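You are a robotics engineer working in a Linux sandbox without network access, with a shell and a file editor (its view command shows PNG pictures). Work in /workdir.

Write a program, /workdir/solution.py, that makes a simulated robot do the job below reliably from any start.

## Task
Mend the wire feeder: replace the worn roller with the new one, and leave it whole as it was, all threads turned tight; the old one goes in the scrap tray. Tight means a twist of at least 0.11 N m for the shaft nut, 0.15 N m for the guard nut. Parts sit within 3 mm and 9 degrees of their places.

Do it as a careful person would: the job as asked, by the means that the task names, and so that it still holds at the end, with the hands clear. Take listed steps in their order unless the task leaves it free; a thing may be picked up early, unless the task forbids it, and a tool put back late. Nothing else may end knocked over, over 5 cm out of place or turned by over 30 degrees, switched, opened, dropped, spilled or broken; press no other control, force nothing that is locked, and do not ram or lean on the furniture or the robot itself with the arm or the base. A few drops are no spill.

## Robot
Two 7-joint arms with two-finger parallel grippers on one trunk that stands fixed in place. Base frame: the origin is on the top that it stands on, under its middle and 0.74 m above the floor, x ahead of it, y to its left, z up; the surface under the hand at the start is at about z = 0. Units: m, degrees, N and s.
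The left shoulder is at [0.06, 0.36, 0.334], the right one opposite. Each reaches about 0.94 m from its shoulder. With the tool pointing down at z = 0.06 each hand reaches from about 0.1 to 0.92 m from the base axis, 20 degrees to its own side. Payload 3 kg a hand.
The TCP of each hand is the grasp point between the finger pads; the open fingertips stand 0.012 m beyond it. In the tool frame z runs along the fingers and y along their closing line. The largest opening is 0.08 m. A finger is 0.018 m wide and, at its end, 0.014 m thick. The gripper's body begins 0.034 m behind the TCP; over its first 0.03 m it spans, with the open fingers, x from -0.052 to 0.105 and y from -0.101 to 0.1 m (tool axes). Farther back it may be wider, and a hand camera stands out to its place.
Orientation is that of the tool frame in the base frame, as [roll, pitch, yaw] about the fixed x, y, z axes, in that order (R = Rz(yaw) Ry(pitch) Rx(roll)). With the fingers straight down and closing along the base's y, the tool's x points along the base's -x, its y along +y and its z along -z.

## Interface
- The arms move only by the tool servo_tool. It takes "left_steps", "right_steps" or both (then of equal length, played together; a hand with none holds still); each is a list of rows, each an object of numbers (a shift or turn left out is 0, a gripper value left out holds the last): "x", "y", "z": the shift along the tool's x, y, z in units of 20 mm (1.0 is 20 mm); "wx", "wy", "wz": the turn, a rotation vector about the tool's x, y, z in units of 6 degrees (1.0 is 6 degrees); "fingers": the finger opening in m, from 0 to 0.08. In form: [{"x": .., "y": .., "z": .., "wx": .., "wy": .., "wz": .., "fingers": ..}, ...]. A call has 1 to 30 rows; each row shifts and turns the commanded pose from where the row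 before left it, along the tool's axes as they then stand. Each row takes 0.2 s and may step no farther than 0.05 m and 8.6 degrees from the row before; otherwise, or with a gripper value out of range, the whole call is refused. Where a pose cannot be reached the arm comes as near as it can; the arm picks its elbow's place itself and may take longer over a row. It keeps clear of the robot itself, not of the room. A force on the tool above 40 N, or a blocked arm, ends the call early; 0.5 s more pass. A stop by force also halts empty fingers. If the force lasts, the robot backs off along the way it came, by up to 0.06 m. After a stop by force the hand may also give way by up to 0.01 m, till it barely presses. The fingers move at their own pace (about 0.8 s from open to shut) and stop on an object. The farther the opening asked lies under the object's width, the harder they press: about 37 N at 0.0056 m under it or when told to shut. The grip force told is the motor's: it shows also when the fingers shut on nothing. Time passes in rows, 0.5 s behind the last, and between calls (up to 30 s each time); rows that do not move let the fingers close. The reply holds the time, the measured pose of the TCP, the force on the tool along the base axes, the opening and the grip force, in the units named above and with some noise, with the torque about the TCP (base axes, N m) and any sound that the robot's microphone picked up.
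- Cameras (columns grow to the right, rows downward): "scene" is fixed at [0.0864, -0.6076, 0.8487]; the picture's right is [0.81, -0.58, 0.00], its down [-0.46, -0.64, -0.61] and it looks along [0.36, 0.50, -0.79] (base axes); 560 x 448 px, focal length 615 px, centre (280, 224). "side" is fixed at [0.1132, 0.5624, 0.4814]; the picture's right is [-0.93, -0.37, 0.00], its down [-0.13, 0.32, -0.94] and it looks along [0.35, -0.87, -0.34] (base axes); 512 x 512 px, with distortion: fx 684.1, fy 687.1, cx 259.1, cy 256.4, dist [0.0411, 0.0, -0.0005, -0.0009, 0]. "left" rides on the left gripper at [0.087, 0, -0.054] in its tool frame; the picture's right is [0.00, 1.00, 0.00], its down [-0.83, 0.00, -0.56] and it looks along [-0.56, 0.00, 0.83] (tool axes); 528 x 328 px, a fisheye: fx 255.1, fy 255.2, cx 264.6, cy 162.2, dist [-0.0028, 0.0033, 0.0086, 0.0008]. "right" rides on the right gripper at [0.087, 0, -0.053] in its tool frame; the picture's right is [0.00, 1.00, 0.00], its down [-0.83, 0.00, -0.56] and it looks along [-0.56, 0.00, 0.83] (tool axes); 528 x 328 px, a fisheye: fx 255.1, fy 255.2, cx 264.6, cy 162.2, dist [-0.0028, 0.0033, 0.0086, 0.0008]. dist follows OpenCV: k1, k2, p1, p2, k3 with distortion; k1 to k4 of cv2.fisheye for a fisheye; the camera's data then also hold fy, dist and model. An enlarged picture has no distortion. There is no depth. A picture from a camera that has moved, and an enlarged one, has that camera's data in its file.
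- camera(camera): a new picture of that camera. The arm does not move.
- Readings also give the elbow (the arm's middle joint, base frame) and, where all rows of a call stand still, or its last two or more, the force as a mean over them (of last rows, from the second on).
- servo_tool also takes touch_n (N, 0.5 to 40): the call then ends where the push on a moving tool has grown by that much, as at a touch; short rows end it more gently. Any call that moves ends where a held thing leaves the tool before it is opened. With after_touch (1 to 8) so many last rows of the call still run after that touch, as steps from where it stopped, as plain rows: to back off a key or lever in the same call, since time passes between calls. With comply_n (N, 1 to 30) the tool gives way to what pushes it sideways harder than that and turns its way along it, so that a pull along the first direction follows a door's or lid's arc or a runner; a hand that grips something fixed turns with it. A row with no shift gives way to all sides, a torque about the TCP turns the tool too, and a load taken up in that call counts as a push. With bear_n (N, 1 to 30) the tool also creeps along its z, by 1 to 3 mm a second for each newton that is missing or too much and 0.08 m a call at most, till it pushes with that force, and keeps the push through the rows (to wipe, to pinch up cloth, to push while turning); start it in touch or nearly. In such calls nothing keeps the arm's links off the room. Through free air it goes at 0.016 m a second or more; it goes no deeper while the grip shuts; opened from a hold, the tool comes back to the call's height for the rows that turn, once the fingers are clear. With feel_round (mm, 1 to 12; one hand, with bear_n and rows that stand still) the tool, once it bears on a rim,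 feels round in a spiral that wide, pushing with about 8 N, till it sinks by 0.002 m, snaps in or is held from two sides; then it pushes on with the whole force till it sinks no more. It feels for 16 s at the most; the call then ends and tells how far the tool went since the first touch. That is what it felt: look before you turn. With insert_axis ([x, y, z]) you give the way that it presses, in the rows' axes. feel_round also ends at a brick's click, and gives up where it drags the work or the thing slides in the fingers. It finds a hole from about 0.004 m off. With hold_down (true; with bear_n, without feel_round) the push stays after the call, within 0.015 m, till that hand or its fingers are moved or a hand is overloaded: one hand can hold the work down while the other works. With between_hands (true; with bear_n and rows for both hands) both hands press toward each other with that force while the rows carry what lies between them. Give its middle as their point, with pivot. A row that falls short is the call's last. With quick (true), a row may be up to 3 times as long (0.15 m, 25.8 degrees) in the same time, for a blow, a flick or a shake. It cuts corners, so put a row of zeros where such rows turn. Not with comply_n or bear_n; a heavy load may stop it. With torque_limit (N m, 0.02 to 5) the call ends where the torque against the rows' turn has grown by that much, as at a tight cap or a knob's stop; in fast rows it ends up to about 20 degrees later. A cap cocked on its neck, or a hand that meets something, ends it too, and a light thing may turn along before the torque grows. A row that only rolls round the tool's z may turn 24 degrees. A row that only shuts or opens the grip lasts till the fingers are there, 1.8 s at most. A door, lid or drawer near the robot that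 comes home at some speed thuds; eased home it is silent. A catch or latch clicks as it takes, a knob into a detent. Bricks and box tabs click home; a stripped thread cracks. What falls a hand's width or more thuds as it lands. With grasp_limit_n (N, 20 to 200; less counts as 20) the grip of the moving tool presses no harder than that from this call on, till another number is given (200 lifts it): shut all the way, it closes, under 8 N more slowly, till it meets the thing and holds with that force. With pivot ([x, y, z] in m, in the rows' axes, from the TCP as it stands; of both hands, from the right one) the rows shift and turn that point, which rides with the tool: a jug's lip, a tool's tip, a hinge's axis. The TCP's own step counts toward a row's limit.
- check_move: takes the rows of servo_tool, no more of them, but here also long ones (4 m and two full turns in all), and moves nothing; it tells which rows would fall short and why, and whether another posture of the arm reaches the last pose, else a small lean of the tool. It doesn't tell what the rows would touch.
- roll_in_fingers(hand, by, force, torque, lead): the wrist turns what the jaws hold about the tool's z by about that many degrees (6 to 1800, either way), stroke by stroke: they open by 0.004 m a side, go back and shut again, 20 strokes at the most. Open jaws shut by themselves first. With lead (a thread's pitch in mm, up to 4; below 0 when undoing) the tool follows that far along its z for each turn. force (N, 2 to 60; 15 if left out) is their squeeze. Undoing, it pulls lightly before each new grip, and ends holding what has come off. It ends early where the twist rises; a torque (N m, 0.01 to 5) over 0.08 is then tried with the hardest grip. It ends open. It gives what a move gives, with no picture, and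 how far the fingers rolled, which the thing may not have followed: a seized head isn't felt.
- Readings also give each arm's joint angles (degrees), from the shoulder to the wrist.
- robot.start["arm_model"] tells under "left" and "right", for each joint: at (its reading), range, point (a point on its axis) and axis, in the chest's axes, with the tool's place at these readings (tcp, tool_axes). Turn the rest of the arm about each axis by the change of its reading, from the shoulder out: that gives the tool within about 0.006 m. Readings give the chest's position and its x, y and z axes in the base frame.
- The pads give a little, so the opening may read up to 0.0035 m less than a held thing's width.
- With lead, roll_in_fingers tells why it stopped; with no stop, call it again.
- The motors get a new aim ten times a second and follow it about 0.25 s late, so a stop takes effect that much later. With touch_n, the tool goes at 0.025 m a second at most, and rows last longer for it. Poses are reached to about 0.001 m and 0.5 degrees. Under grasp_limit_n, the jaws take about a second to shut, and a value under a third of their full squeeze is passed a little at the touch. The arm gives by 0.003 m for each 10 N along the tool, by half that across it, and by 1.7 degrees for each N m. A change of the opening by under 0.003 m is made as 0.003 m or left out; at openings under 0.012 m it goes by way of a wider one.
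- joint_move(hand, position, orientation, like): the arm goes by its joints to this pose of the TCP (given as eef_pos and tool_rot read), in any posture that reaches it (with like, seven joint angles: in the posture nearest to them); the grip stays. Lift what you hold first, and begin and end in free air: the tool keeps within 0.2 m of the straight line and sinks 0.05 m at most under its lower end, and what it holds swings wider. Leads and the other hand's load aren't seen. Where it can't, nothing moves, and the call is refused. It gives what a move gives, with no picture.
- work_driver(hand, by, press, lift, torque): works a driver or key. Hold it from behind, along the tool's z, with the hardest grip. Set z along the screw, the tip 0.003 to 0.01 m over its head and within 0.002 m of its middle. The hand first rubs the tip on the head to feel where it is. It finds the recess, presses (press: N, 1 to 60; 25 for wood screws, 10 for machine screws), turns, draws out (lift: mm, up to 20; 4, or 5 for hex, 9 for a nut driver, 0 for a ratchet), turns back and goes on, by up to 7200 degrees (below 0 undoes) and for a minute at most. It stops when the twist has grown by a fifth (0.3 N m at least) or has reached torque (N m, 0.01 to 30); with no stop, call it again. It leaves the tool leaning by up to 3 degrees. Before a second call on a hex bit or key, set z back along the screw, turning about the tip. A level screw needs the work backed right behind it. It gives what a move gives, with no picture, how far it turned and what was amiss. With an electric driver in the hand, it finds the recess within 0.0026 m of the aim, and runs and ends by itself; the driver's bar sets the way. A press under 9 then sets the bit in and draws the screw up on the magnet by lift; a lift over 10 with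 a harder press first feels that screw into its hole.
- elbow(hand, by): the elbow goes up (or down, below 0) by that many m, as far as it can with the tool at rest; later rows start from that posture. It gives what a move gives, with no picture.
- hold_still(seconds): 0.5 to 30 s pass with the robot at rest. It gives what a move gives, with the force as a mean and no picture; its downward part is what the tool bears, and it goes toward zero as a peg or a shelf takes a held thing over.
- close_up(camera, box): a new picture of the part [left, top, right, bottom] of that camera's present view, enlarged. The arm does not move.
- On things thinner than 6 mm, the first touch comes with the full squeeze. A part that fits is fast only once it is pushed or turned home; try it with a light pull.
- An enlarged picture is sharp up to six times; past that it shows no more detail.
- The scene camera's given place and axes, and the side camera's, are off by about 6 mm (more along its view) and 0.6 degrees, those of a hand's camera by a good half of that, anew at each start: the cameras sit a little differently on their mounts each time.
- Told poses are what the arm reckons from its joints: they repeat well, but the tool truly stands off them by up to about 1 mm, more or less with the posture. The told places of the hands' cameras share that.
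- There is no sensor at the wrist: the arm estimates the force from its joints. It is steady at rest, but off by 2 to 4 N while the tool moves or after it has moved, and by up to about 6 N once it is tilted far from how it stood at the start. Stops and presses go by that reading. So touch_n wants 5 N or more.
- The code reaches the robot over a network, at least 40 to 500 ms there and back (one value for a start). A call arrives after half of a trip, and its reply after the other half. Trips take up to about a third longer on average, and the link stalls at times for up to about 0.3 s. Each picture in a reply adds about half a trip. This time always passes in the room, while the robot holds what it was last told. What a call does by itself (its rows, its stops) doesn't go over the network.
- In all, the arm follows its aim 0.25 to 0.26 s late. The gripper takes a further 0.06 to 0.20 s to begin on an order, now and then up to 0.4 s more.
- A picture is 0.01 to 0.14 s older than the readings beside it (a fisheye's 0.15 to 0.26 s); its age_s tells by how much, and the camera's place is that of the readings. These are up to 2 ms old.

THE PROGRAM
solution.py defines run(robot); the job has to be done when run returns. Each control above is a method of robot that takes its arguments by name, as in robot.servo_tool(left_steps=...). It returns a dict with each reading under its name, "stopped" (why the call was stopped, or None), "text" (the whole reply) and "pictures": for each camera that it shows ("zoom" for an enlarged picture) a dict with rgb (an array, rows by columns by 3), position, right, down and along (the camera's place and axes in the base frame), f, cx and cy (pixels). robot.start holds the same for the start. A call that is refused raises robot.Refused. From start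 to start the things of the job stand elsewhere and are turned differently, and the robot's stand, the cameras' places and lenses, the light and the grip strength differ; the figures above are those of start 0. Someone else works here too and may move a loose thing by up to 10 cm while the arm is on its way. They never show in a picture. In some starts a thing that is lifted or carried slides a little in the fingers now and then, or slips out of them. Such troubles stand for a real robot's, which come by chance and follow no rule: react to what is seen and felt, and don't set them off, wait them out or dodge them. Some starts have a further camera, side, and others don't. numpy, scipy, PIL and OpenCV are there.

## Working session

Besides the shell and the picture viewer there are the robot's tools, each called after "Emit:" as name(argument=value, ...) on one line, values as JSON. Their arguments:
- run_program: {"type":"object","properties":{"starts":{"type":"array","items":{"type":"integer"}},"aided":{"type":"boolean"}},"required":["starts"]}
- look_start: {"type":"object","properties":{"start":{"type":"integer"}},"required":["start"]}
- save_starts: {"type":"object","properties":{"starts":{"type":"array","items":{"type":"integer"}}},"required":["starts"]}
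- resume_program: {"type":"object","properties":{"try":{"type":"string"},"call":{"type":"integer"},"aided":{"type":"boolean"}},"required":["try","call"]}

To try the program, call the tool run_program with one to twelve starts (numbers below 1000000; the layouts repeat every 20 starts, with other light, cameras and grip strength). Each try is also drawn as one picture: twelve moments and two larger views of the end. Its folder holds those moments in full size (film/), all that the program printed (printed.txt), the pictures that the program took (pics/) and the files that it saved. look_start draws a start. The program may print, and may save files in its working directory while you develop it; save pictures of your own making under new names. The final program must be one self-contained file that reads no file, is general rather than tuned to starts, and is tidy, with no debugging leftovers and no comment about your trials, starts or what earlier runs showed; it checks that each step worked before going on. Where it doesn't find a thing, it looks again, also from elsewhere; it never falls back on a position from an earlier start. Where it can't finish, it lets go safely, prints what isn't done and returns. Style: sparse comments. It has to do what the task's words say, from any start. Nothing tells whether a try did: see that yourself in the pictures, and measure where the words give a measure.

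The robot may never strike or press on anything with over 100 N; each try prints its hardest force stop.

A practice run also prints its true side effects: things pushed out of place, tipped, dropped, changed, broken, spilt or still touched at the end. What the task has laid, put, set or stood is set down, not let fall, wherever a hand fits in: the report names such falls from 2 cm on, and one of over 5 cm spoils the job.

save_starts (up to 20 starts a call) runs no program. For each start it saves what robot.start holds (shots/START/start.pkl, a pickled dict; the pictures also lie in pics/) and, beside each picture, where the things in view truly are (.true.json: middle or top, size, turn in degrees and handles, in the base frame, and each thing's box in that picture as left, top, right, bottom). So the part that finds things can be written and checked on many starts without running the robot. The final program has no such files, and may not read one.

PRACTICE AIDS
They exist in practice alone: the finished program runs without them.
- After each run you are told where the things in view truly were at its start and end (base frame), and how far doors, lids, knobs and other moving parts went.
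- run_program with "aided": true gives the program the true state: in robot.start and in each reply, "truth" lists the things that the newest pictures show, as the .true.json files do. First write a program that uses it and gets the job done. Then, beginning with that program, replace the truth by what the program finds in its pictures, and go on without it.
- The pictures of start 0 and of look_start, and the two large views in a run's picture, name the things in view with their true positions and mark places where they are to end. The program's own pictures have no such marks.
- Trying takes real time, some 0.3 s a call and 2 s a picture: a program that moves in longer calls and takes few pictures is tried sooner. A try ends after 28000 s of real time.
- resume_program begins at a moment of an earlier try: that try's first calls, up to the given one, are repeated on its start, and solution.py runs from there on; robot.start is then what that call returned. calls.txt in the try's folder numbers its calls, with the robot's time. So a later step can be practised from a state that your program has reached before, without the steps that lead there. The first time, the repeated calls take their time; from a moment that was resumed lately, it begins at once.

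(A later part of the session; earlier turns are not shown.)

View /workdir/m1.png

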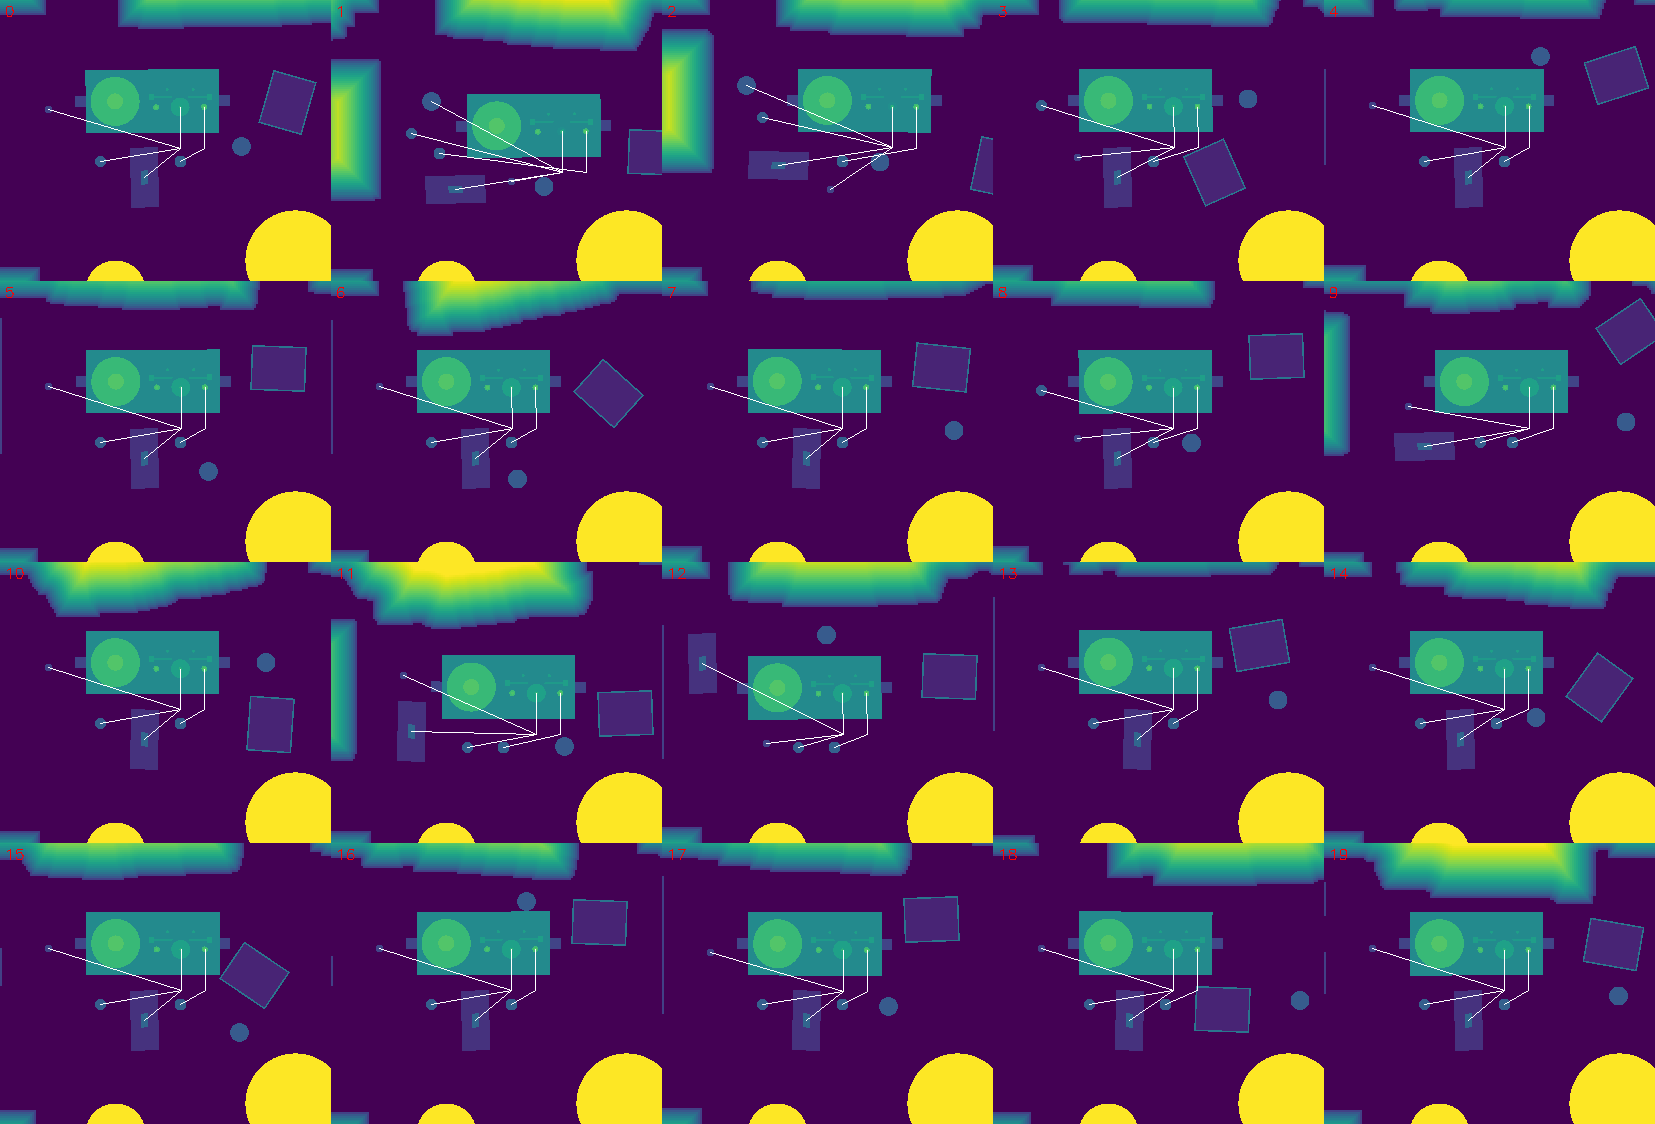

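```bash
cd /workdir; ls; ls dev dev/t; wc -l dev/*.py; cat dev/mk.sh dev/lg.sh dev/ed.py
```

```text
__pycache__
dev
dev_bak1
lst.py
m1.png
m2.png
pics
runs
shots
solution.py
start0
dev:
a_head.py
b_view.py
c_find.py
d_part.py
e_arm.py
ed.py
f_room.py
g_job.py
kin.py
lg.sh
lib.py
lm.py
mk.sh
mont.py
old
t
x_drops.py
x_rest.py
x_stress.py
x_t.py
x_yoke.py
y_drop.py
z_dbg.py

dev/t:
a.txt
b.txt
cases.py
chg.py
common.py
gmap.py
loc.py
loc2.py
loc3.py
neg.py
rooms.pkl
rooms.py
spots.py
v1.py
v2.py
v3.py
v4.py
v5.py
v6.py
v7.py
  129 dev/a_head.py
   90 dev/b_view.py
  222 dev/c_find.py
  110 dev/d_part.py
  211 dev/e_arm.py
   15 dev/ed.py
  116 dev/f_room.py
  680 dev/g_job.py
   53 dev/kin.py
   92 dev/lib.py
   13 dev/lm.py
   14 dev/mont.py
   35 dev/x_drops.py
   23 dev/x_rest.py
   33 dev/x_stress.py
   16 dev/x_t.py
   15 dev/x_yoke.py
   30 dev/y_drop.py
   96 dev/z_dbg.py
 1993 total
cd /workdir/dev; cat a_head.py b_view.py c_find.py d_part.py e_arm.py f_room.py g_job.py > ../solution.py
for k in "$@"; do cat $k.py >> ../solution.py; done
python3 -m pyflakes ../solution.py 2>/dev/null | grep -v redefin; python3 -m py_compile ../solution.py
# usage: lg.sh run from_pattern [n]
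sed -n "/$2/,\$p" /workdir/runs/$1/log.txt | grep -v "roll -\?[0-9]\|close_on L .* nut -> True\|^ *File\|^    [a-z]\|\^^\|Traceback" | sed 's/  */ /g; s/\[ /[/g; s/ \]/]/g' | cut -c1-${4:-170} | head -${3:-40}
import re
class F:
    def __init__(self,n): self.p='/workdir/dev/%s.py'%n; self.s=open(self.p).read()
    def __enter__(self): return self
    def __exit__(self,t,*a):
        if t is None: open(self.p,'w').write(self.s)
    def sub(self,name,new):
        m=re.search(r'^    def %s\(.*?(?=\n    def |\n    # |\n\ndef |\n\nclass |\Z)'%name, self.s, re.S|re.M); assert m,name
        self.s=self.s[:m.start()]+(new.strip('\n')+'\n' if new else '')+self.s[m.end()+(0 if new else 1):]
    def fn(self,name,new):
        m=re.search(r'^def %s\(.*?(?=\n\n\S|\Z)'%name, self.s, re.S|re.M); assert m,name
        self.s=self.s[:m.start()]+new.strip('\n')+'\n'+self.s[m.end():]
    def rep(self,a,b):
        assert self.s.count(a)>=1,a
        self.s=self.s.replace(a,b)
```

```bash
cd /workdir; cat dev/a_head.py dev/f_room.py
```

```text
"""Replaces the wire feeder's worn roller. The left hand works; the right one holds the yoke."""
import heapq
from contextlib import suppress
from functools import cached_property, lru_cache
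from itertools import product

import cv2
import numpy as np
from scipy.ndimage import distance_transform_edt, gaussian_filter1d
from scipy.optimize import least_squares
from scipy.spatial import ConvexHull
from scipy.spatial.transform import Rotation

DOWN = np.diag([-1.0, 1.0, -1.0])
UP = np.array([0.0, 0.0, 1.0])
EYE = np.array([0.087, 0.0, -0.0535])
GAZE = np.array([-0.5613, 0.0, 0.8276])
PINCH = 0.006
TRAVEL = 0.17
LOW = 0.024
LEANS = (-28, 48)
GRIP = 40
STROKE = 240
PULL = 0.004
THREAD = 0.006
LEAD = 0.001

WORK = (0.35, -0.15)
CELL = 0.004
SHIFTS = ((0, 0, 0), (0.03, -0.06, 0.04), (0.0, 0.07, 0.04))
OVERVIEWS = (((0.22, -0.15, 0.33), 0), ((0.33, 0.0, 0.33), -90), ((0.38, -0.15, 0.33), -180))
REST = {'left': ((0.40, 0.36, 0.42), -90), 'right': ((0.30, -0.62, 0.38), 0)}
TRAY = (0.055, 0.045)

# The feeder's measures, from the foot of its shaft, with y toward the spool.
DECK = 0.0453
CASE = ((0.012, 0.0555), (0.0635, 0.1335))
PLATE = ((0.012, -0.0049), (0.0496, 0.0645))
SPOOL = (0.012, 0.13)
FITTINGS = [  # centre, half sides, rounding, top
    (CASE[0], (0.011, 0.155), 0.0, 0.008),
    (SPOOL, (0, 0), 0.049, 0.091), (SPOOL, (0, 0), 0.016, 0.107),
    ((0, 0), (0, 0), 0.009, 0.049), ((0, 0), (0.004, 0.004), 0.0, 0.063), ((0, 0), (0, 0), 0.003, 0.083),
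    ((0, -0.048), (0, 0), 0.003, 0.111), ((0, 0.048), (0, 0), 0.003, 0.104)]
for way in (-1, 1):
    FITTINGS += [((0, 0.048 * way), (0, 0), 0.006, 0.095), ((0.035, 0.026 * way), (0, 0), 0.003, 0.063),
                 ((0.0195, 0.058 * way), (0.006, 0.005), 0.0, 0.063), ((0.0195, 0.036 * way), (0, 0.018), 0.002, 0.059)]


class Slipped(Exception):
    """The part isn't in the fingers."""


class Stuck(Exception):
    """A step can't be done."""


class OutOfReach(Stuck):
    """A step can't be done with this arm."""


def turn(axis, deg):
    return Rotation.from_euler(axis, deg, degrees=True).as_matrix()


def facing(yaw, pitch=0.0):
    """Tool pointing down; a pitch above 0 lifts the camera's side."""
    return turn('z', yaw) @ turn('y', pitch) @ DOWN


def wrap(a, period=360.0):
    return (a + period / 2) % period - period / 2


def heading(R):
    return wrap(np.degrees(np.arctan2(R[1, 1], R[0, 1])) - 90)


def pitch_of(R):
    return np.degrees(np.arctan2(R[2, 0], -R[2, 2]))


def tilt_of(R):
    return np.degrees(np.arccos(np.clip(R[2, 2], -1, 1)))


def angle(A, B):
    return np.degrees(Rotation.from_matrix(A.T @ B).magnitude())


def at(p, z):
    return np.array([p[0], p[1], z], float)


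def apart(a, b):
    return np.linalg.norm(np.asarray(a)[..., :2] - np.asarray(b)[:2], axis=-1)


def ramp(v, lo, hi):
    return np.clip((v - lo) / (hi - lo), 0, 1)


def grid(centre, half, res, z):
    t = np.arange(-round(half / res), round(half / res) + 1) * res
    return np.stack(np.broadcast_arrays(centre[0] + t[:, None], centre[1] + t, z), -1)


def slab(points, centre, half, yaw=0.0):
    """Level distance to a rectangle, below 0 inside it."""
    c, s = np.cos(np.radians(yaw)), np.sin(np.radians(yaw))
    x, y = points[..., 0] - centre[0], points[..., 1] - centre[1]
    u, v = np.abs(c * x + s * y) - half[0], np.abs(c * y - s * x) - half[1]
    return np.hypot(np.maximum(u, 0), np.maximum(v, 0)) + np.minimum(np.maximum(u, v), 0)


def sphere(n):
    """Directions spread evenly."""
    k = np.arange(n)
    z = 1 - (2 * k + 1) / n
    return np.c_[np.sqrt(1 - z * z)[:, None] * np.c_[np.cos(2.39996 * k), np.sin(2.39996 * k)], z].astype(np.float32)


MAP = grid(WORK, 0.5, CELL, 0.0)
SIGHTS = sphere(300)


def on_map(layer, points, corner=MAP[0, 0], res=CELL):
    cell = np.clip(((points[..., :2] - corner[:2]) / res + 0.5).astype(int), 0, len(layer) - 1)
    return layer[cell[..., 0], cell[..., 1]]


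class Room:
    """What is known to stand where, as upright prisms and a map of the rest."""

    def __init__(self, parts):
        self.parts = parts
        self.robot_body = [((0, 0), (0, 0), 0, 0.06, 1.0)]
        self.skyline = np.full(MAP.shape[:2], TRAVEL)
        self.shaft = self.yaw = self.tray = self.tray_yaw = self.table = self.unknown = None

    def on_feeder(self, p):
        return self.shaft + turn('z', self.yaw) @ np.r_[p, 0][:3]

    def off_feeder(self, points):
        return slab(points, self.on_feeder(CASE[0]), CASE[1], self.yaw)

    def hides(self, eye, points):
        """Whether the feeder stands between an eye and the points."""
        crossing = lambda z: points + (eye - points) * (z - points[..., 2:]) / (eye[2] - points[..., 2:])
        spool = [apart(crossing(z), self.on_feeder(SPOOL)) < 0.055 for z in (0.07, 0.091)]
        return (self.off_feeder(crossing(DECK)) < 0) | spool[0] | spool[1]

    def off_tray(self, points):
        return slab(points, self.tray, TRAY, self.tray_yaw)

    def chart(self, bare):
        """Whatever hides the table is taken to rise steeply from its outline."""
        known = (self.off_feeder(MAP) < 0.03) | (self.off_tray(MAP) < 0.025)
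        other = cv2.morphologyEx((~bare & ~known).astype(np.uint8), cv2.MORPH_OPEN, np.ones((15, 15), np.uint8)) > 0
        self.table = distance_transform_edt(~other) * CELL
        beyond_edge = MAP[..., 1] < np.percentile(MAP[bare][:, 1], 0.5)
        self.unknown = np.minimum(1.85 * CELL * distance_transform_edt(other & ~beyond_edge), 0.28)
        widen = lambda r: cv2.dilate(self.unknown, cv2.getStructuringElement(cv2.MORPH_ELLIPSE, (2 * int(r / CELL) + 1,) * 2))
        self.skyline = np.maximum(TRAVEL, np.maximum(widen(0.125) - 0.02, widen(0.06) + 0.04))

    def headroom(self, *corners):
        """The height at which the hand can travel and turn along a way."""
        return on_map(self.skyline, np.linspace(corners[:-1], corners[1:], 30)).max()

    def gates(self, a, b):
        """Corners that take a load the short way on or off the feeder, over the open side of its deck."""
        corners = []
        for p, q in ((a, b), (b, a)):
            x, y, _ = (p - self.shaft) @ turn('z', self.yaw)
            beyond = (q - self.shaft) @ turn('z', self.yaw)[:, 0] > CASE[0][0] + CASE[1][0]
            if self.off_feeder(p) < 0 < self.off_feeder(q) and x < 0.01 and not beyond:
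                corners.append(self.on_feeder((CASE[0][0] - CASE[1][0] - 0.03, y)))
        return corners

    def prisms(self, skip):
        out = [(self.on_feeder(c), half, self.yaw, r, top) for c, half, r, top in FITTINGS] + self.robot_body
        out.append((self.tray, TRAY, self.tray_yaw, 0.0, 0.002))
        for k in range(4):
            yaw, (a, b) = self.tray_yaw + 90 * k, TRAY[::-1] if k % 2 else TRAY
            out.append((self.tray + turn('z', yaw) @ [a - 0.0015, 0, 0], (0.0015, b), yaw, 0.0, 0.031))
        for part in self.parts:
            if part is skip or part.state in ('held', 'lost'):
                continue
            for solid in part.solids:
                points = part.p + solid @ part.R.T
                centre, sides, yaw = cv2.minAreaRect(np.float32(points[:, :2] * 1000))
                half = np.array(sides) / 2000
                r = half.min() * (len(solid) > 8 and abs(part.R[2, 2]) > 0.9)
                out.append((np.array(centre) / 1000, half - r, yaw, r, points[:, 2].max()))
        return out

    def relief(self, points, skip, margin):
        """The height of whatever stands within a margin of each point."""
        top = DECK * (self.off_feeder(points) < margin)
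        for c, half, yaw, r, z in self.prisms(skip):
            top = np.maximum(top, z * (slab(points, c, half, yaw) < r + margin))
        return top

    def airspace(self):
        """A map of how low a carried part may pass."""
        unknown = cv2.dilate(self.unknown, np.ones((7, 7)))
        return np.maximum(np.maximum(self.relief(MAP, None, 0.013), unknown), LOW) + 0.008

    def gap(self, points, prisms):
        """How near the points come to anything; a level floor may be neared more closely."""
        z = points[:, 2]
        gaps = [5 * z, np.maximum(self.off_feeder(points), 5 * (z - DECK))]
        height = on_map(self.unknown, points)
        gaps.append(np.where(height > 0, (z - height) / 2, 1))
        gaps += [np.maximum(slab(points, c, half, yaw) - r, z - top) for c, half, yaw, r, top in prisms]
        return min(g.min() for g in gaps)

    def floor(self, p):
        return DECK if self.off_feeder(p) < 0 else 0.004 if self.off_tray(p) < 0 else 0.0

    def free_spots(self, arms, part):
        """Places on the bare table to set a part down, with its heading there, the best first."""
        points = MAP[::2, ::2].reshape(-1, 3)
        free = np.minimum(on_map(self.table, points), self.off_feeder(points))
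        for c, half, yaw, r, _ in self.prisms(part):
            free = np.minimum(free, slab(points, c, half, yaw) - r)
        layer = cv2.resize(free.reshape(MAP[::2, ::2].shape[:2]), MAP.shape[:2], interpolation=cv2.INTER_NEAREST)
        over = lambda v: np.maximum(v, 0)
        cost = 0.1 * apart(points, self.shaft) + over(points[:, 0] - self.shaft[0])
        cost += sum(over(apart(points, arm.base) - 0.62) + over(0.38 - apart(points, arm.base)) for arm in arms)
        cost += sum(over(r + 0.19 - apart(points, c)) for c, _, _, r, _ in self.robot_body)
        found = []
        for yaw in (self.yaw, self.yaw + 90) if part.plan else (self.yaw,):
            if part.plan:
                ends = [turn('z', yaw) @ [0, k * (part.plan[1] - part.plan[0]), 0] for k in (-1, 0, 1)]
                space = np.min([on_map(layer, points + e) for e in ends], axis=0) - part.plan[0] + 0.012
            else:
                space = free - part.radius
            total = np.where(space > 0.018, cost + 3 * over(0.042 - space), np.inf)
            for _ in range(8):
                k = total.argmin()
                if np.isfinite(total[k]):
                    found.append((total[k], points[k], yaw))
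                total[apart(points, points[k]) < 0.025] = np.inf
        return [spot[1:] for spot in sorted(found, key=lambda spot: spot[0])]
```

```bash
cd /workdir; cat dev/g_job.py
```

```text
class Job:
    def __init__(self, robot):
        self.parts = make_parts()
        self.guard_nut, self.guard, self.yoke, self.shaft_nut, self.collar, self.worn, self.new = self.parts
        self.new.state = 'lost'
        self.room = Room(self.parts)
        self.left, self.right = Arm(robot, 'left', self.room), Arm(robot, 'right', self.room)
        self.first_views = self.first_shift = None
        self.fitted = []

    def use(self, arm):
        """Clears the way for one arm."""
        (self.left if arm is self.right else self.right).stand_by()
        return arm

    # Looking

    def overviews(self, arm, shift):
        views = []
        for p, yaw in OVERVIEWS:
            arm.rise(0.3)
            arm.hover(np.add(p, shift), facing(yaw), fingers=0.08)
            views.append(arm.look())
        return views

    def balance(self, arm, views):
        """Takes the table's colour as the camera's white."""
        samples = [view.sample(grid((0.25, -0.1), 0.2, 0.005, 0)) for view in views]
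        table = np.median(np.concatenate([rgb[seen] for rgb, seen in samples]), axis=0)
        arm.white = table if arm.white is None else table * arm.white
        for view in views:
            view.rgb /= table

    def survey(self):
        arm, room = self.use(self.left), self.room
        for shift in SHIFTS:
            views = self.overviews(arm, shift)
            self.balance(arm, views)
            score, room.shaft, room.yaw = find_feeder(views)
            if score < 0.25 or not (self.measure_feeder() or self.measure_feeder()):
                continue
            for view in views:
                view.mount(arm.fix)
            score, room.tray, room.tray_yaw = find_tray(views, WORK, 0.35)
            if score > 0.5:
                break
        else:
            raise Stuck('the feeder and the tray were not both found')
        for part in self.parts[:-1]:
            self.seated(part)
        room.chart(table_map(views))
        self.first_views, self.first_shift = views, shift
        self.search(self.new)

    def measure_feeder(self):
        arm, room = self.left, self.room
        deck, views = room.on_feeder((*PLATE[0], DECK)), []
        for yaw in (-180, -90, 0):
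            R = facing(room.yaw + yaw, 10)
            arm.hover(deck - R @ (EYE + 0.225 * GAZE), R)
            views.append(arm.look(deck, 0.09))
        fit, shaft, yaw, fix = fit_deck(views, room.shaft, room.yaw, arm.fix)
        if fit > 0.4:
            room.shaft, room.yaw, arm.fix = shaft, yaw, fix
        return fit > 0.62

    def seated(self, part):
        part.state, part.p, part.R = 'seated', self.room.on_feeder(part.seat), turn('z', self.room.yaw)

    def inspect(self, arm, part, near, span):
        """Looks for a part that stands within span of a place; notes where it is if it's there."""
        near = at(near, self.room.floor(near))
        view = arm.look(near + UP * part.height / 2, span + part.reach + 0.006)
        yaw = heading(part.R)
        turns = [turn('z', yaw + a) for a in range(-90, 90, 6)] if part.plan else [np.eye(3)]
        score, p, R = match_outline(view, part, near, span, turns, 0.0006)
        if score < 0.42:
            return False
        turns = [turn('z', a) @ R for a in range(-4, 5)] if part.plan else [R]
        score, p, R = match_outline(view, part, p, 0.002, turns, 0.0002)
        if part is self.new:
            score, top, yaw = match_square(view, p + UP * part.height, 0.005)
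            p, R = at(top, p[2]), turn('z', yaw)
        if score > 0.55:
            part.lay(p, R)
        return score > 0.55

    def look_round(self, arm, p, radius):
        """Three pictures of a place, from sides as far apart as can be had."""
        room, options, views = self.room, [], []
        prisms = room.prisms(None)
        inward = [at(q - p, 0) / max(apart(q, p), 0.001) for q in (arm.base, room.shaft)]
        for yaw in range(-180, 180, 30):
            R = facing(yaw)
            shifts = [0.04 * R[:, 0], 0 * UP] + [k * way for way in inward for k in (0.06, 0.12)]
            for cost, shift in zip((0, 0.3, 1, 2, 1.1, 2.1), shifts):
                for z in (max(TRAVEL, p[2] + 0.13), 0.24):
                    tcp = at(p, z) + shift
                    eye = tcp + R @ EYE
                    ahead = R.T @ (p - eye) / np.linalg.norm(p - eye)
                    if ahead @ GAZE < 0.8 or ahead[0] < -0.72 or room.gap(tcp + hand_shape(0.08) @ R.T, prisms) < 0.01:
                        continue
                    sight = p + np.linspace(0.05, 0.5, 14)[:, None] * (eye - p)
                    blocked = room.off_feeder(p) > 0 and room.gap(sight, prisms[:len(FITTINGS)]) < 0.004
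                    strain = abs(arm.wrist_for(tcp, R) - arm.wrist_middle)
                    if strain < 150 and 0.24 < apart(tcp, arm.base) < 0.79:
                        options.append((cost + 10 * z + 4 * blocked + strain / 300, eye, tcp, R))
        while options and len(views) < 3:
            options.sort(key=lambda o: o[0] + sum(5 * ramp(apart(o[1], view.p), 0.17, 0.0) for view in views))
            _, _, tcp, R = options.pop(0)
            if arm.reaches((at(tcp, max(tcp[2], arm.p[2])), R)) and arm.hover(tcp, R, fingers=0.08):
                views.append(arm.look(p, radius))
        return views

    def locate(self, part, near, span):
        """How well the part is seen within span of a place, lying any way round (above 0: surely), and its pose."""
        room = self.room
        near = at(near, room.floor(near) + 0.015)
        views = self.look_round(self.use(self.left), near, span + part.radius + 0.016)
        if len(views) < 2:
            return -1.0, None, None
        score, p, R = fit_pose(views, part, near, span, lambda points: room.relief(points, part, -0.0015))
        solid = max(part.opaque, key=np.ptp)
        inside = p + (0.7 * solid + 0.3 * solid.mean(0)) @ R.T
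        hue = blend(views, inside[None], grey if part.plan or part is self.new else part.tone).mean()
        return score - np.interp(part.radius, (0.008, 0.012, 0.035), (0.62, 0.55, 0.46)) - 0.5 * (hue < 0.35), p, R

    def classify(self, part):
        """Notes it where a part that was found sits on its pin or stands on the table."""
        room, p, tilt = self.room, part.p, tilt_of(part.R)
        middle, seat = p + part.R[:, 2] * part.height / 2, room.on_feeder(part.seat)
        raised = middle[2] - part.height / 2 - seat[2]
        aligned = not part.plan or abs(wrap(heading(part.R) - room.yaw, 360 if part is self.yoke else 180)) < 6
        if apart(middle, seat) < 0.003 and aligned and tilt < 12 and -0.003 < raised < 0.003 + THREAD * bool(part.tight):
            self.seated(part)
            part.p[2] += np.clip(raised, 0, THREAD * bool(part.tight))
        elif part is not self.yoke and tilt < 14 and middle[2] - part.height / 2 < room.floor(p) + 0.003 < DECK:
            part.lay(at(middle, room.floor(p)), turn('z', heading(part.R)))

    def lookalikes(self, part, views):
        """Places on the table where the views show something of the part's colour and shape."""
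        room = self.room
        turns = [turn('z', a) for a in range(0, 180, 30)] if part.plan else [np.eye(3)]
        free = (room.table > 0) & (room.relief(MAP, part, 0.003) < 0.005)
        found = []
        for view in views * 2:
            allowed = lambda points: on_map(free, points) & ~room.hides(view.p, points)
            score, p, _ = match_outline(view, part, at(WORK, 0), 0.42, turns, 0.0015, allowed)
            free &= apart(MAP, p) > 0.02
            found.append((score, p))
        return [p for score, p in sorted(found, key=lambda f: -f[0]) if score > 0.25][:4]

    def newcomers(self, part, views):
        """Places where the views show something that wasn't there at first."""
        room = self.room
        known = (room.relief(MAP, part, 0.008) > 0.01) & (room.off_feeder(MAP) > 0.008)
        deck = slab(MAP, room.on_feeder(PLATE[0]), np.add(PLATE[1], 0.015), room.yaw) < 0
        change = change_map(self.first_views, views) * np.where(known, 0.3, 1) * ~deck * (room.unknown < 0.03)
        for _ in range(4):
            p = MAP[np.unravel_index(change.argmax(), change.shape)]
            if change.max() > 0.03:
                yield p
            change[apart(MAP, p) < 0.025 + part.radius / 2] = 0

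    def places(self, part):
        """Where to look for a lost part, and how far round, the likeliest place first."""
        room, arm, last = self.room, self.left, part.p
        span, deck = 0.018 + part.radius / 3, (room.on_feeder(PLATE[0]), 0.07)
        if last is None:
            yield from ((p, span) for p in self.lookalikes(part, self.first_views))
        else:
            fell_on_feeder = room.off_feeder(last) < 0.01
            yield deck if fell_on_feeder else (last, span + 0.01)
            yield from ((p, span) for p in self.newcomers(part, self.overviews(arm, self.first_shift)))
            yield (last, span + 0.01) if fell_on_feeder else deck
        for shift in SHIFTS[1:]:
            yield from ((p, span) for p in self.lookalikes(part, self.overviews(arm, shift)))

    def search(self, part):
        """Finds a lost part; failing a sure sighting, a fair one near its last place is left to the jaws to prove."""
        part.state, best = 'lost', (-0.13, None, None)
        for near, span in self.places(part):
            score, p, R = self.locate(part, near, span)
            if score > 0:
                break
            if p is not None and part.p is not None:
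                score -= 0.5 * apart(p, part.p)
            best = max(best, (score, p, R), key=lambda sighting: sighting[0])
        else:
            _, p, R = best
        if p is None:
            raise Stuck(f'the {part.name} was not found')
        part.lay(p, R)
        self.classify(part)

    def still_there(self, arm, part):
        view = arm.look(part.middle(), part.reach + 0.012)
        if part is self.new:
            score, p, _ = match_square(view, part.p + UP * part.height, 0.008)
        else:
            score, p, _ = match_outline(view, part, part.p, 0.008, [part.R], 0.0004)
        return score > 0.4 and apart(p, part.p) < 0.003

    # Taking and setting down

    def hardship(self, arm, p, R, opening, prisms):
        wrist, strain = apart(p - 0.2 * R[:, 2], arm.base), abs(arm.wrist_for(p, R) - arm.wrist_middle)
        if strain > 158 or not 0.22 < wrist < 0.82:
            return np.inf
        hand = p + hand_shape(opening) @ R.T
        gap = self.room.gap(hand, prisms)
        crowded = min(apart(hand, other.base).min() for other in (self.left, self.right))
        return (np.inf if gap < 0.001 else max(0.0, 0.008 - gap) * 500) + ramp(strain, 120, 160) + 3 * (
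            ramp(wrist, 0.77, 0.8) + ramp(wrist, 0.32, 0.27) + 2 * ramp(crowded, 0.17, 0.12))

    def choose(self, arm, options, skip, limit=50):
        """The best of the (cost, place, turn, opening) options that is clear of the room and in reach."""
        prisms, failed = self.room.prisms(skip), []
        queue = sorted((option[0], k, False) for k, option in enumerate(options))
        while queue and queue[0][0] < np.inf and len(failed) < limit:
            cost, k, weighed = heapq.heappop(queue)
            p, R, opening = options[k][1:4]
            if not weighed:
                heapq.heappush(queue, (cost + self.hardship(arm, p, R, opening, prisms), k, True))
            elif not any(np.trace(R.T @ S) > 2.975 and apart(p, q) < 0.015 for q, S in failed):
                corners = [*arm.detour(arm.p, p), p]
                high = max(arm.aim_p[2], self.room.headroom(arm.p, *corners))
                if arm.reaches((at(arm.aim_p, high), arm.aim_R), *((at(q, high), R) for q in corners), (p, R)):
                    return options[k][1:]
                failed.append((p, R))
        return None

    def fits_seat(self, part, twist):
        """Whether a part held like this goes on with the hand's usual turn over the feeder."""
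        R = facing(-90) @ twist
        return R[2, 2] > 0.997 and abs(wrap(heading(R), part.period)) < 3

    def grasps(self, part):
        """Grips across the part's axis; those that leave it least askew when it's set down cost least."""
        stands, options = part.stands(), []
        for a in part.sides or range(-180, 180, 6 if stands else 15):
            for pitch in range(-24, 49, 6) if stands or part is self.guard else range(-180, 180, 6):
                R = part.R @ facing(a, pitch)
                lean = 180 - tilt_of(R)
                if lean > 50 or abs(R[2, 1]) > 0.7:
                    continue
                p = part.middle() - PINCH * R[:, 2]
                p[2] += np.clip(self.room.floor(p) + 0.0017 - (p + hand_shape(part.width) @ R.T)[:, 2].min(), 0, 0.008)
                upright = wrap(pitch, 180) if len(part.solids) == 1 else pitch
                cost = lean / 12 + abs(wrap(heading(R) - self.room.yaw + 90)) / 180 + 4 * abs(R[2, 1])
                if stands:
                    cost += 6 * (not self.fits_seat(part, R.T @ part.R))
                else:
                    cost += abs(upright - np.clip(upright, *LEANS)) / 4 + abs(upright) / (5 if part is self.yoke else 30)
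                options += [(cost, p, R, min(part.width + 0.014, 0.08)), (cost + 1, p, R, part.width + 0.007)]
                if not stands and lean < 25:
                    options += [(cost + 3, p + at(R[:, 0], 0) * k, R, part.width + 0.007) for k in (-0.005, 0.005)]
        return options

    def pushes(self, part):
        """Where the shut fingers can push a part from, toward open space on its own level, and how far."""
        room, options = self.room, []
        points, prisms = part.p + part.wires[0, ::3] @ part.R.T, room.prisms(part)
        centre, low = points.mean(0), points[:, 2].min()
        around = grid(centre, 0.13, 0.001, 0)
        heights = room.relief(around, part, -0.001)
        under = lambda q: on_map(heights, q, around[0, 0], 0.001)
        for way, length in product(range(0, 360, 20), (0.015, 0.03, 0.05)):
            d = turn('z', way)[:, 0]
            swept = points + np.linspace(0.004, length, 6)[:, None, None] * d
            if (under(swept) > swept[..., 2] + 0.003).any() or under(centre + (length + 0.012) * d) < low - 0.012:
                continue
            end = centre + length * d
            crowd = np.mean(under(grid(end, part.radius + 0.018, 0.003, 0)) > low + 0.004)
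            if on_map(room.table, end) < part.radius + 0.01:
                continue
            for yaw, pitch in product(range(way, way + 360, 90), (0, 24, -24)):
                R = facing(yaw, pitch)
                hand = hand_shape(0.0) @ R.T
                z = max(low + 0.002, centre[2] - 0.004) - hand[:, 2].min()
                front = (hand[z + hand[:, 2] < points[:, 2].max() + 0.002] @ d).max()
                p = at(centre + d * (((points - centre) @ d).min() - front - 0.003), z)
                travel = d * (length + 0.003)
< truncated lines 286-339 >
...   arm.grip(opening)
        arm.go(p + way * 0.038, R, step=0.02)
        self.search(part)
        return False

    def set_down(self, arm, part, plan):
        """Lets the held part go once it rests where planned; tells whether it did."""
        p, R, opening = plan
        if not arm.carry(p, R) or not arm.go(at(p, min(arm.aim_p[2], p[2] + 0.04)), R, step=0.02):
            return False
        if arm.creep(p[2] + 0.012, step=0.005, touch=8) or not arm.creep(p[2] - 0.008, step=0.001):
            return False
        part.lay(arm.p + arm.R @ part.offset, arm.R @ part.twist)
        arm.grip(opening)
        arm.rise()
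        if tilt_of(part.R) < 5 and part is not self.yoke:
            part.lay(at(part.p, self.room.floor(part.p)), turn('z', heading(part.R)))
        else:
            self.search(part)
        return True

    def resting(self, part, spot, R):
        """The TCP's place when the held part rests on a spot."""
        turned = R @ part.twist
        return at(spot, self.room.floor(spot) + part.lift(turned)) - R @ part.offset

    def park(self, arm, part, *others):
        """Sets the held part down on the table, as nearly upright as the hand can lean."""
        upright = pitch_of(part.twist.T)
        spots = self.room.free_spots({arm, *others}, part)
        for pitch in sorted({np.clip(upright, *np.multiply(LEANS, k)) for k in (1, 0.7, 0.4, 0)}, key=lambda a: abs(a - upright)):
            for spot, yaw in spots:
                options = []
                for a in part.sides or range(-180, 180, 15):
                    R = facing(yaw + a, pitch)
                    cost = abs(arm.wrist_for(spot, R) - arm.wrist_for(arm.p, arm.R)) / 180
                    options.append((cost, self.resting(part, spot, R), R, min(part.width + 0.012, 0.08)))
                plan = self.choose(arm, options, part, 4)
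                if plan and self.set_down(arm, part, plan):
                    return
        raise Stuck(f'there is no room to set the {part.name} down')

    def take(self, part):
        """Gets a loose part into the left hand, with the right one's help where it lies out of reach."""
        for _ in range(8):
            try:
                if part.state != 'loose' or self.pick(self.left, part):
                    return
            except OutOfReach:
                self.fetch(part)
        raise Stuck(f'the {part.name} could not be picked up')

    def stand_up(self, part):
        for _ in range(6):
            if part.state != 'loose' or part.stands():
                return
            self.take(part)
            if part.state == 'held':
                self.park(self.left, part)
        raise Stuck(f'the {part.name} could not be stood up')

    def find_tray_again(self, arm):
        room = self.room
        self.use(arm)
        way = at(room.tray - arm.base, 0)
        p = at(arm.base, 0.28) + way * np.clip(np.linalg.norm(way), 0.36, 0.7) / np.linalg.norm(way)
        for yaw in (0, 90, -90):
            arm.hover(p, facing(arm.bearing(p) + 180 * (np.linalg.norm(way) > 0.7 or np.linalg.norm(way) < 0.36) + yaw))
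            score, tray, tray_yaw = find_tray([arm.look()], room.tray, 0.13)
            if score > 0.6:
                room.tray, room.tray_yaw = tray, tray_yaw
                return
        raise Stuck('the tray was not found')

    def put_in_tray(self, arm, part):
        room = self.room
        level, bearing = pitch_of(part.twist.T), arm.bearing(room.tray)
        options = []
        for shift in ((0, 0), (0.018, 0), (-0.018, 0), (0.018, 0.012), (-0.018, 0.012), (0.018, -0.012), (-0.018, -0.012)):
            spot = room.tray + turn('z', room.tray_yaw) @ [*shift, 0]
            for tilt in (0, 12, -12, 22, -22, 32, -32):
                lean = turn('z', bearing) @ turn('y', tilt) @ turn('z', -bearing)
                for yaw in range(0, 360, 15):
                    R = lean @ facing(room.tray_yaw + yaw, level)
                    options.append((abs(tilt) / 12 + 50 * np.hypot(*shift), self.resting(part, spot, R), R, part.width + 0.008))
        plan = self.choose(arm, options, part)
        if plan is None:
            raise OutOfReach('the tray is out of reach')
        return self.set_down(arm, part, plan)

    def scrap(self, arm, part):
        for _ in range(8):
            if part.state == 'held' or self.pick(arm, part):
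                placed = self.put_in_tray(arm, part)
                if placed and part.stands() and not self.inspect(arm, part, part.p, 0.012):
                    self.search(part)
                self.find_tray_again(arm)
                if placed and self.room.off_tray(part.p) < -0.012:
                    part.state = 'scrapped'
                    return
        raise Stuck(f'the {part.name} does not stay in the tray')

    # Work on the feeder

    def seat_pose(self, part, yaw=None):
        if yaw is None:
            yaw = self.room.yaw + (0 if part is self.yoke else -90)
        return self.room.on_feeder(part.seat) + UP * (part.waist + PINCH), facing(yaw)

    def reach_for(self, arm, part, yaw=None):
        p, R = self.seat_pose(part, yaw)
        p[2] += part.p[2] - part.seat[2]
        if not arm.hover(p, R, fingers=min(part.width + 0.012, 0.08)):
            raise Stuck(f'the {part.name} is out of reach')
        arm.go(at(p, part.p[2] + part.height + 0.024), R, step=0.02)
        return not arm.creep(p[2], step=0.005, touch=8)

    def lift_off(self, arm, part):
        for _ in range(3):
            if self.reach_for(arm, part) and self.close_on(arm, part):
                self.draw_up(arm, part)
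                return
            arm.grip(part.width + 0.014)
        raise Stuck(f'the {part.name} could not be taken off')

    def draw_up(self, arm, part):
        """Lifts the held part off its pin, trying a little to the side where it catches."""
        foot = arm.aim_p + self.leeway(part) / 2
        clear = part.tip + 0.004 + part.lift(arm.R @ part.twist) - (arm.R @ part.offset)[2]
        for shift in (0, 0.001, -0.0007, 0.002, -0.0015, 0):
            arm.go(foot + turn('z', self.room.yaw) @ [shift, 0, 0], touch_n=20)
            if not arm.creep(max(clear, arm.p[2] + 0.004), touch=12):
                return
            foot[2] = max(foot[2], arm.p[2] - 0.003)
        raise Stuck(f'the {part.name} does not come free')

    def leeway(self, part):
        """The yoke passes close by the shaft nut, so it's kept to its pins' far side."""
        return turn('z', self.room.yaw) @ [0.001 * (part is self.yoke), 0, 0]

    def unscrew(self, arm, nut):
        if not self.reach_for(arm, nut, arm.easy_yaw(nut.p) - STROKE / 2):
            raise Stuck(f'the {nut.name} could not be gripped')
        p = arm.aim_p.copy()
        for _ in range(16):
            if not self.close_on(arm, nut):
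                raise Stuck(f'the {nut.name} could not be gripped')
            z = arm.p[2]
            arm.wind(STROKE / 2, -PULL)
            if arm.p[2] > z + 0.7 * PULL and arm.force[2] > -4:
                self.draw_up(arm, nut)
                return
            nut.state, nut.p[2] = 'seated', min(nut.p[2] + STROKE / 360 * LEAD, nut.seat[2] + THREAD)
            arm.grip(nut.width + 0.01)
            arm.go(at(p, nut.p[2] + nut.waist + PINCH), touch_n=20)
            arm.wind(-STROKE / 2)
        raise Stuck(f'the {nut.name} does not come off')

    def slide_on(self, arm, part):
        """Lowers the held part over its pin, down to its seat or to the start of its thread."""
        rest = at(self.room.on_feeder(part.seat), part.seat[2] + THREAD * bool(part.tight))
        R = turn('z', self.room.yaw) @ part.twist.T if part is self.yoke else self.seat_pose(part)[1]
        goal = rest - R @ part.offset
        if not (self.choose(arm, [(0, goal, R, 0.078)], part) if part is self.yoke else self.fits_seat(part, part.twist)):
            return False
        start = goal + UP * (part.tip - rest[2] + 0.008) + self.leeway(part)
        if not arm.carry(start, R):
            return False
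        for shift in (0, 0.003, -0.003):
            aside = R[:, 0] * [shift, shift, 0]
            arm.go(start + aside + UP * 0.004, R, step=0.015)
            if part is self.yoke and not arm.creep(start[2] - 0.011):
                arm.go(arm.aim_p - self.leeway(part), touch_n=10)
            for _ in range(3):
                arm.creep(goal[2] - 0.004)
                if arm.p[2] < goal[2] + 0.0016:
                    return True
                arm.servo([{'z': 0.0}] * 5, bear_n=8, feel_round=2 if part is self.yoke else 3, insert_axis=(-R[2]).tolist())
                arm.sync()
                # The part may have slid down in the fingers, so the hand stops a little early.
                if 'two sides' in (arm.stopped or '') and arm.p[2] < goal[2] + 0.007:
                    return True
            arm.go(at(arm.aim_p, start[2]), step=0.005)
        return False

    def twist_of(self, arm, idle):
        """Drags the shut jaws round the knurl of a nut that is home; gives the peak torque over the idle one."""
        torques = []
        for _ in range(24):
            arm.roll(5)
            torques.append(arm.torque[2])
        ripple = np.mean(np.array(torques) * np.exp(1j * np.radians(60 * np.arange(24))))
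        return np.mean(torques) - idle + 2 * abs(ripple)

    def screw_down(self, arm, nut):
        home, idle = self.seat_pose(nut)[0], []
        p = at(arm.aim_p, home[2] + THREAD)
        arm.wind(-STROKE / 2, 0.0015)
        for stroke in range(16):
            idle.append(arm.torque[2])
            arm.grip(nut.width + 0.01)
            p[2] = max(p[2] - STROKE / 360 * LEAD, home[2])
            arm.go(p, touch_n=20)
            arm.wind(STROKE / 2)
            if not self.close_on(arm, nut):
                nut.state = 'lost'
                raise Slipped(nut)
            if stroke * STROKE >= 360 * THREAD / LEAD and self.twist_of(arm, np.mean(idle[:8])) > nut.tight + 0.02:
                return
            arm.wind(-STROKE / 2, 0.001)
        raise Stuck(f'the {nut.name} does not get tight')

    def height_of(self, arm, part):
        """How far over its seat the part's foot is, by a touch on its top."""
        p, R = self.seat_pose(part)
        z = part.seat[2] + part.height + 0.012
        arm.rise(0.14)
        arm.go(at(p, max(arm.aim_p[2], 0.14)), R, fingers=0.01 if part.tip > z - 0.012 else 0.0)
        arm.go(at(p, z + 0.02), R, step=0.02)
        arm.creep(z - 0.005)
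        height = arm.p[2] - z
        arm.rise()
        return height

    def persist(self, step, part):
        """Does a step, and goes on with it from where the part lands if it slips."""
        for _ in range(8):
            try:
                if part.state == 'lost':
                    self.search(part)
                if part is not self.yoke:
                    self.stand_up(part)
                return step(part)
            except Slipped:
                continue
        raise Stuck(f'the {part.name} keeps slipping')

    def remove(self, part):
        arm = self.use(self.right if part is self.yoke else self.left)
        for _ in range(5):
            if part.state == 'seated':
                (self.unscrew if part.tight else self.lift_off)(arm, part)
            elif part.state == 'loose' and self.room.off_feeder(part.middle()) < 0:
                self.pick(arm, part)
            else:
                break
        else:
            raise Stuck(f'the {part.name} could not be taken off')
        if part is self.worn:
            try:
                self.scrap(arm, part)
            except OutOfReach:
                if arm.load:
                    self.park(arm, part, self.right)
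        elif part is self.yoke:
            arm.stand_by()
        elif arm.load:
            self.park(arm, part)

    def fetch(self, part):
        """The right hand brings a part into the left one's reach, putting the yoke back meanwhile."""
        busy = self.right.load is self.yoke
        if busy:
            self.persist(self.fit, self.yoke)
        try:
            if self.pick(self.right, part):
                self.park(self.right, part, self.left)
        except Slipped:
            self.search(part)
        if busy:
            self.persist(self.remove, self.yoke)

    def fit(self, part):
        for _ in range(8):
            arm = self.use(self.right if self.right.load is part else self.left)
            if part is not self.yoke:
                self.stand_up(part)
            self.take(part)
            if part.state == 'seated':
                if not (self.reach_for(arm, part) and self.close_on(arm, part)):
                    self.search(part)
                    continue
                arm.creep(arm.p[2] - 0.004, touch=10)
            elif not self.slide_on(arm, part):
                self.park(arm, part, self.left)
                continue
            self.seated(part)
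            if part.tight:
                self.screw_down(arm, part)
            arm.grip(part.width + 0.01)
            self.seated(part)
            if abs(self.height_of(arm, part)) < 0.002:
                return
            self.search(part)
        raise Stuck(f'the {part.name} does not go on')

    def finish_scrapping(self, part):
        if part.state != 'scrapped':
            self.scrap(self.right, part)

    def work(self):
        self.survey()
        for part in self.parts[:-1]:
            self.persist(self.remove, part)
        for part in (self.new, *self.parts[4::-1]):
            self.persist(self.fit, part)
            self.fitted.append(part)
        self.persist(self.finish_scrapping, self.worn)

    def let_go(self, arm):
        """Leaves a held part on its pin if it's there, else on the table, and takes the hand clear."""
        part = arm.load
        with suppress(Stuck, Slipped):
            foot = arm.p + arm.R @ part.offset if part else None
            if part and (foot[2] > part.tip or apart(foot, self.room.on_feeder(part.seat)) > 0.005):
                self.park(self.use(arm), part)
        with suppress(Slipped):
            if arm.load and arm.p[2] > TRAVEL:
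                arm.hover(self.room.on_feeder(PLATE[0]), arm.aim_R)
            if arm.load:
                arm.creep(PINCH + 0.008, step=0.004)
        arm.grip(arm.width + 0.012)
        arm.stand_by()

    def undone(self):
        steps = [f'fit the {part.name}' for part in (self.new, *self.parts[4::-1]) if part not in self.fitted]
        return steps + ['put the worn roller in the tray'] * (self.worn.state != 'scrapped')


def run(robot):
    job = Job(robot)
    try:
        job.work()
    except (Stuck, robot.Refused) as trouble:
        print(f'Stopped: {trouble}. Not done: {", ".join(job.undone())}.')
        for arm in sorted((job.left, job.right), key=lambda arm: arm.p[2]):
            with suppress(robot.Refused):
                job.let_go(arm)
    else:
        job.left.stand_by()
        job.right.stand_by()
        print('The feeder is mended.')
```

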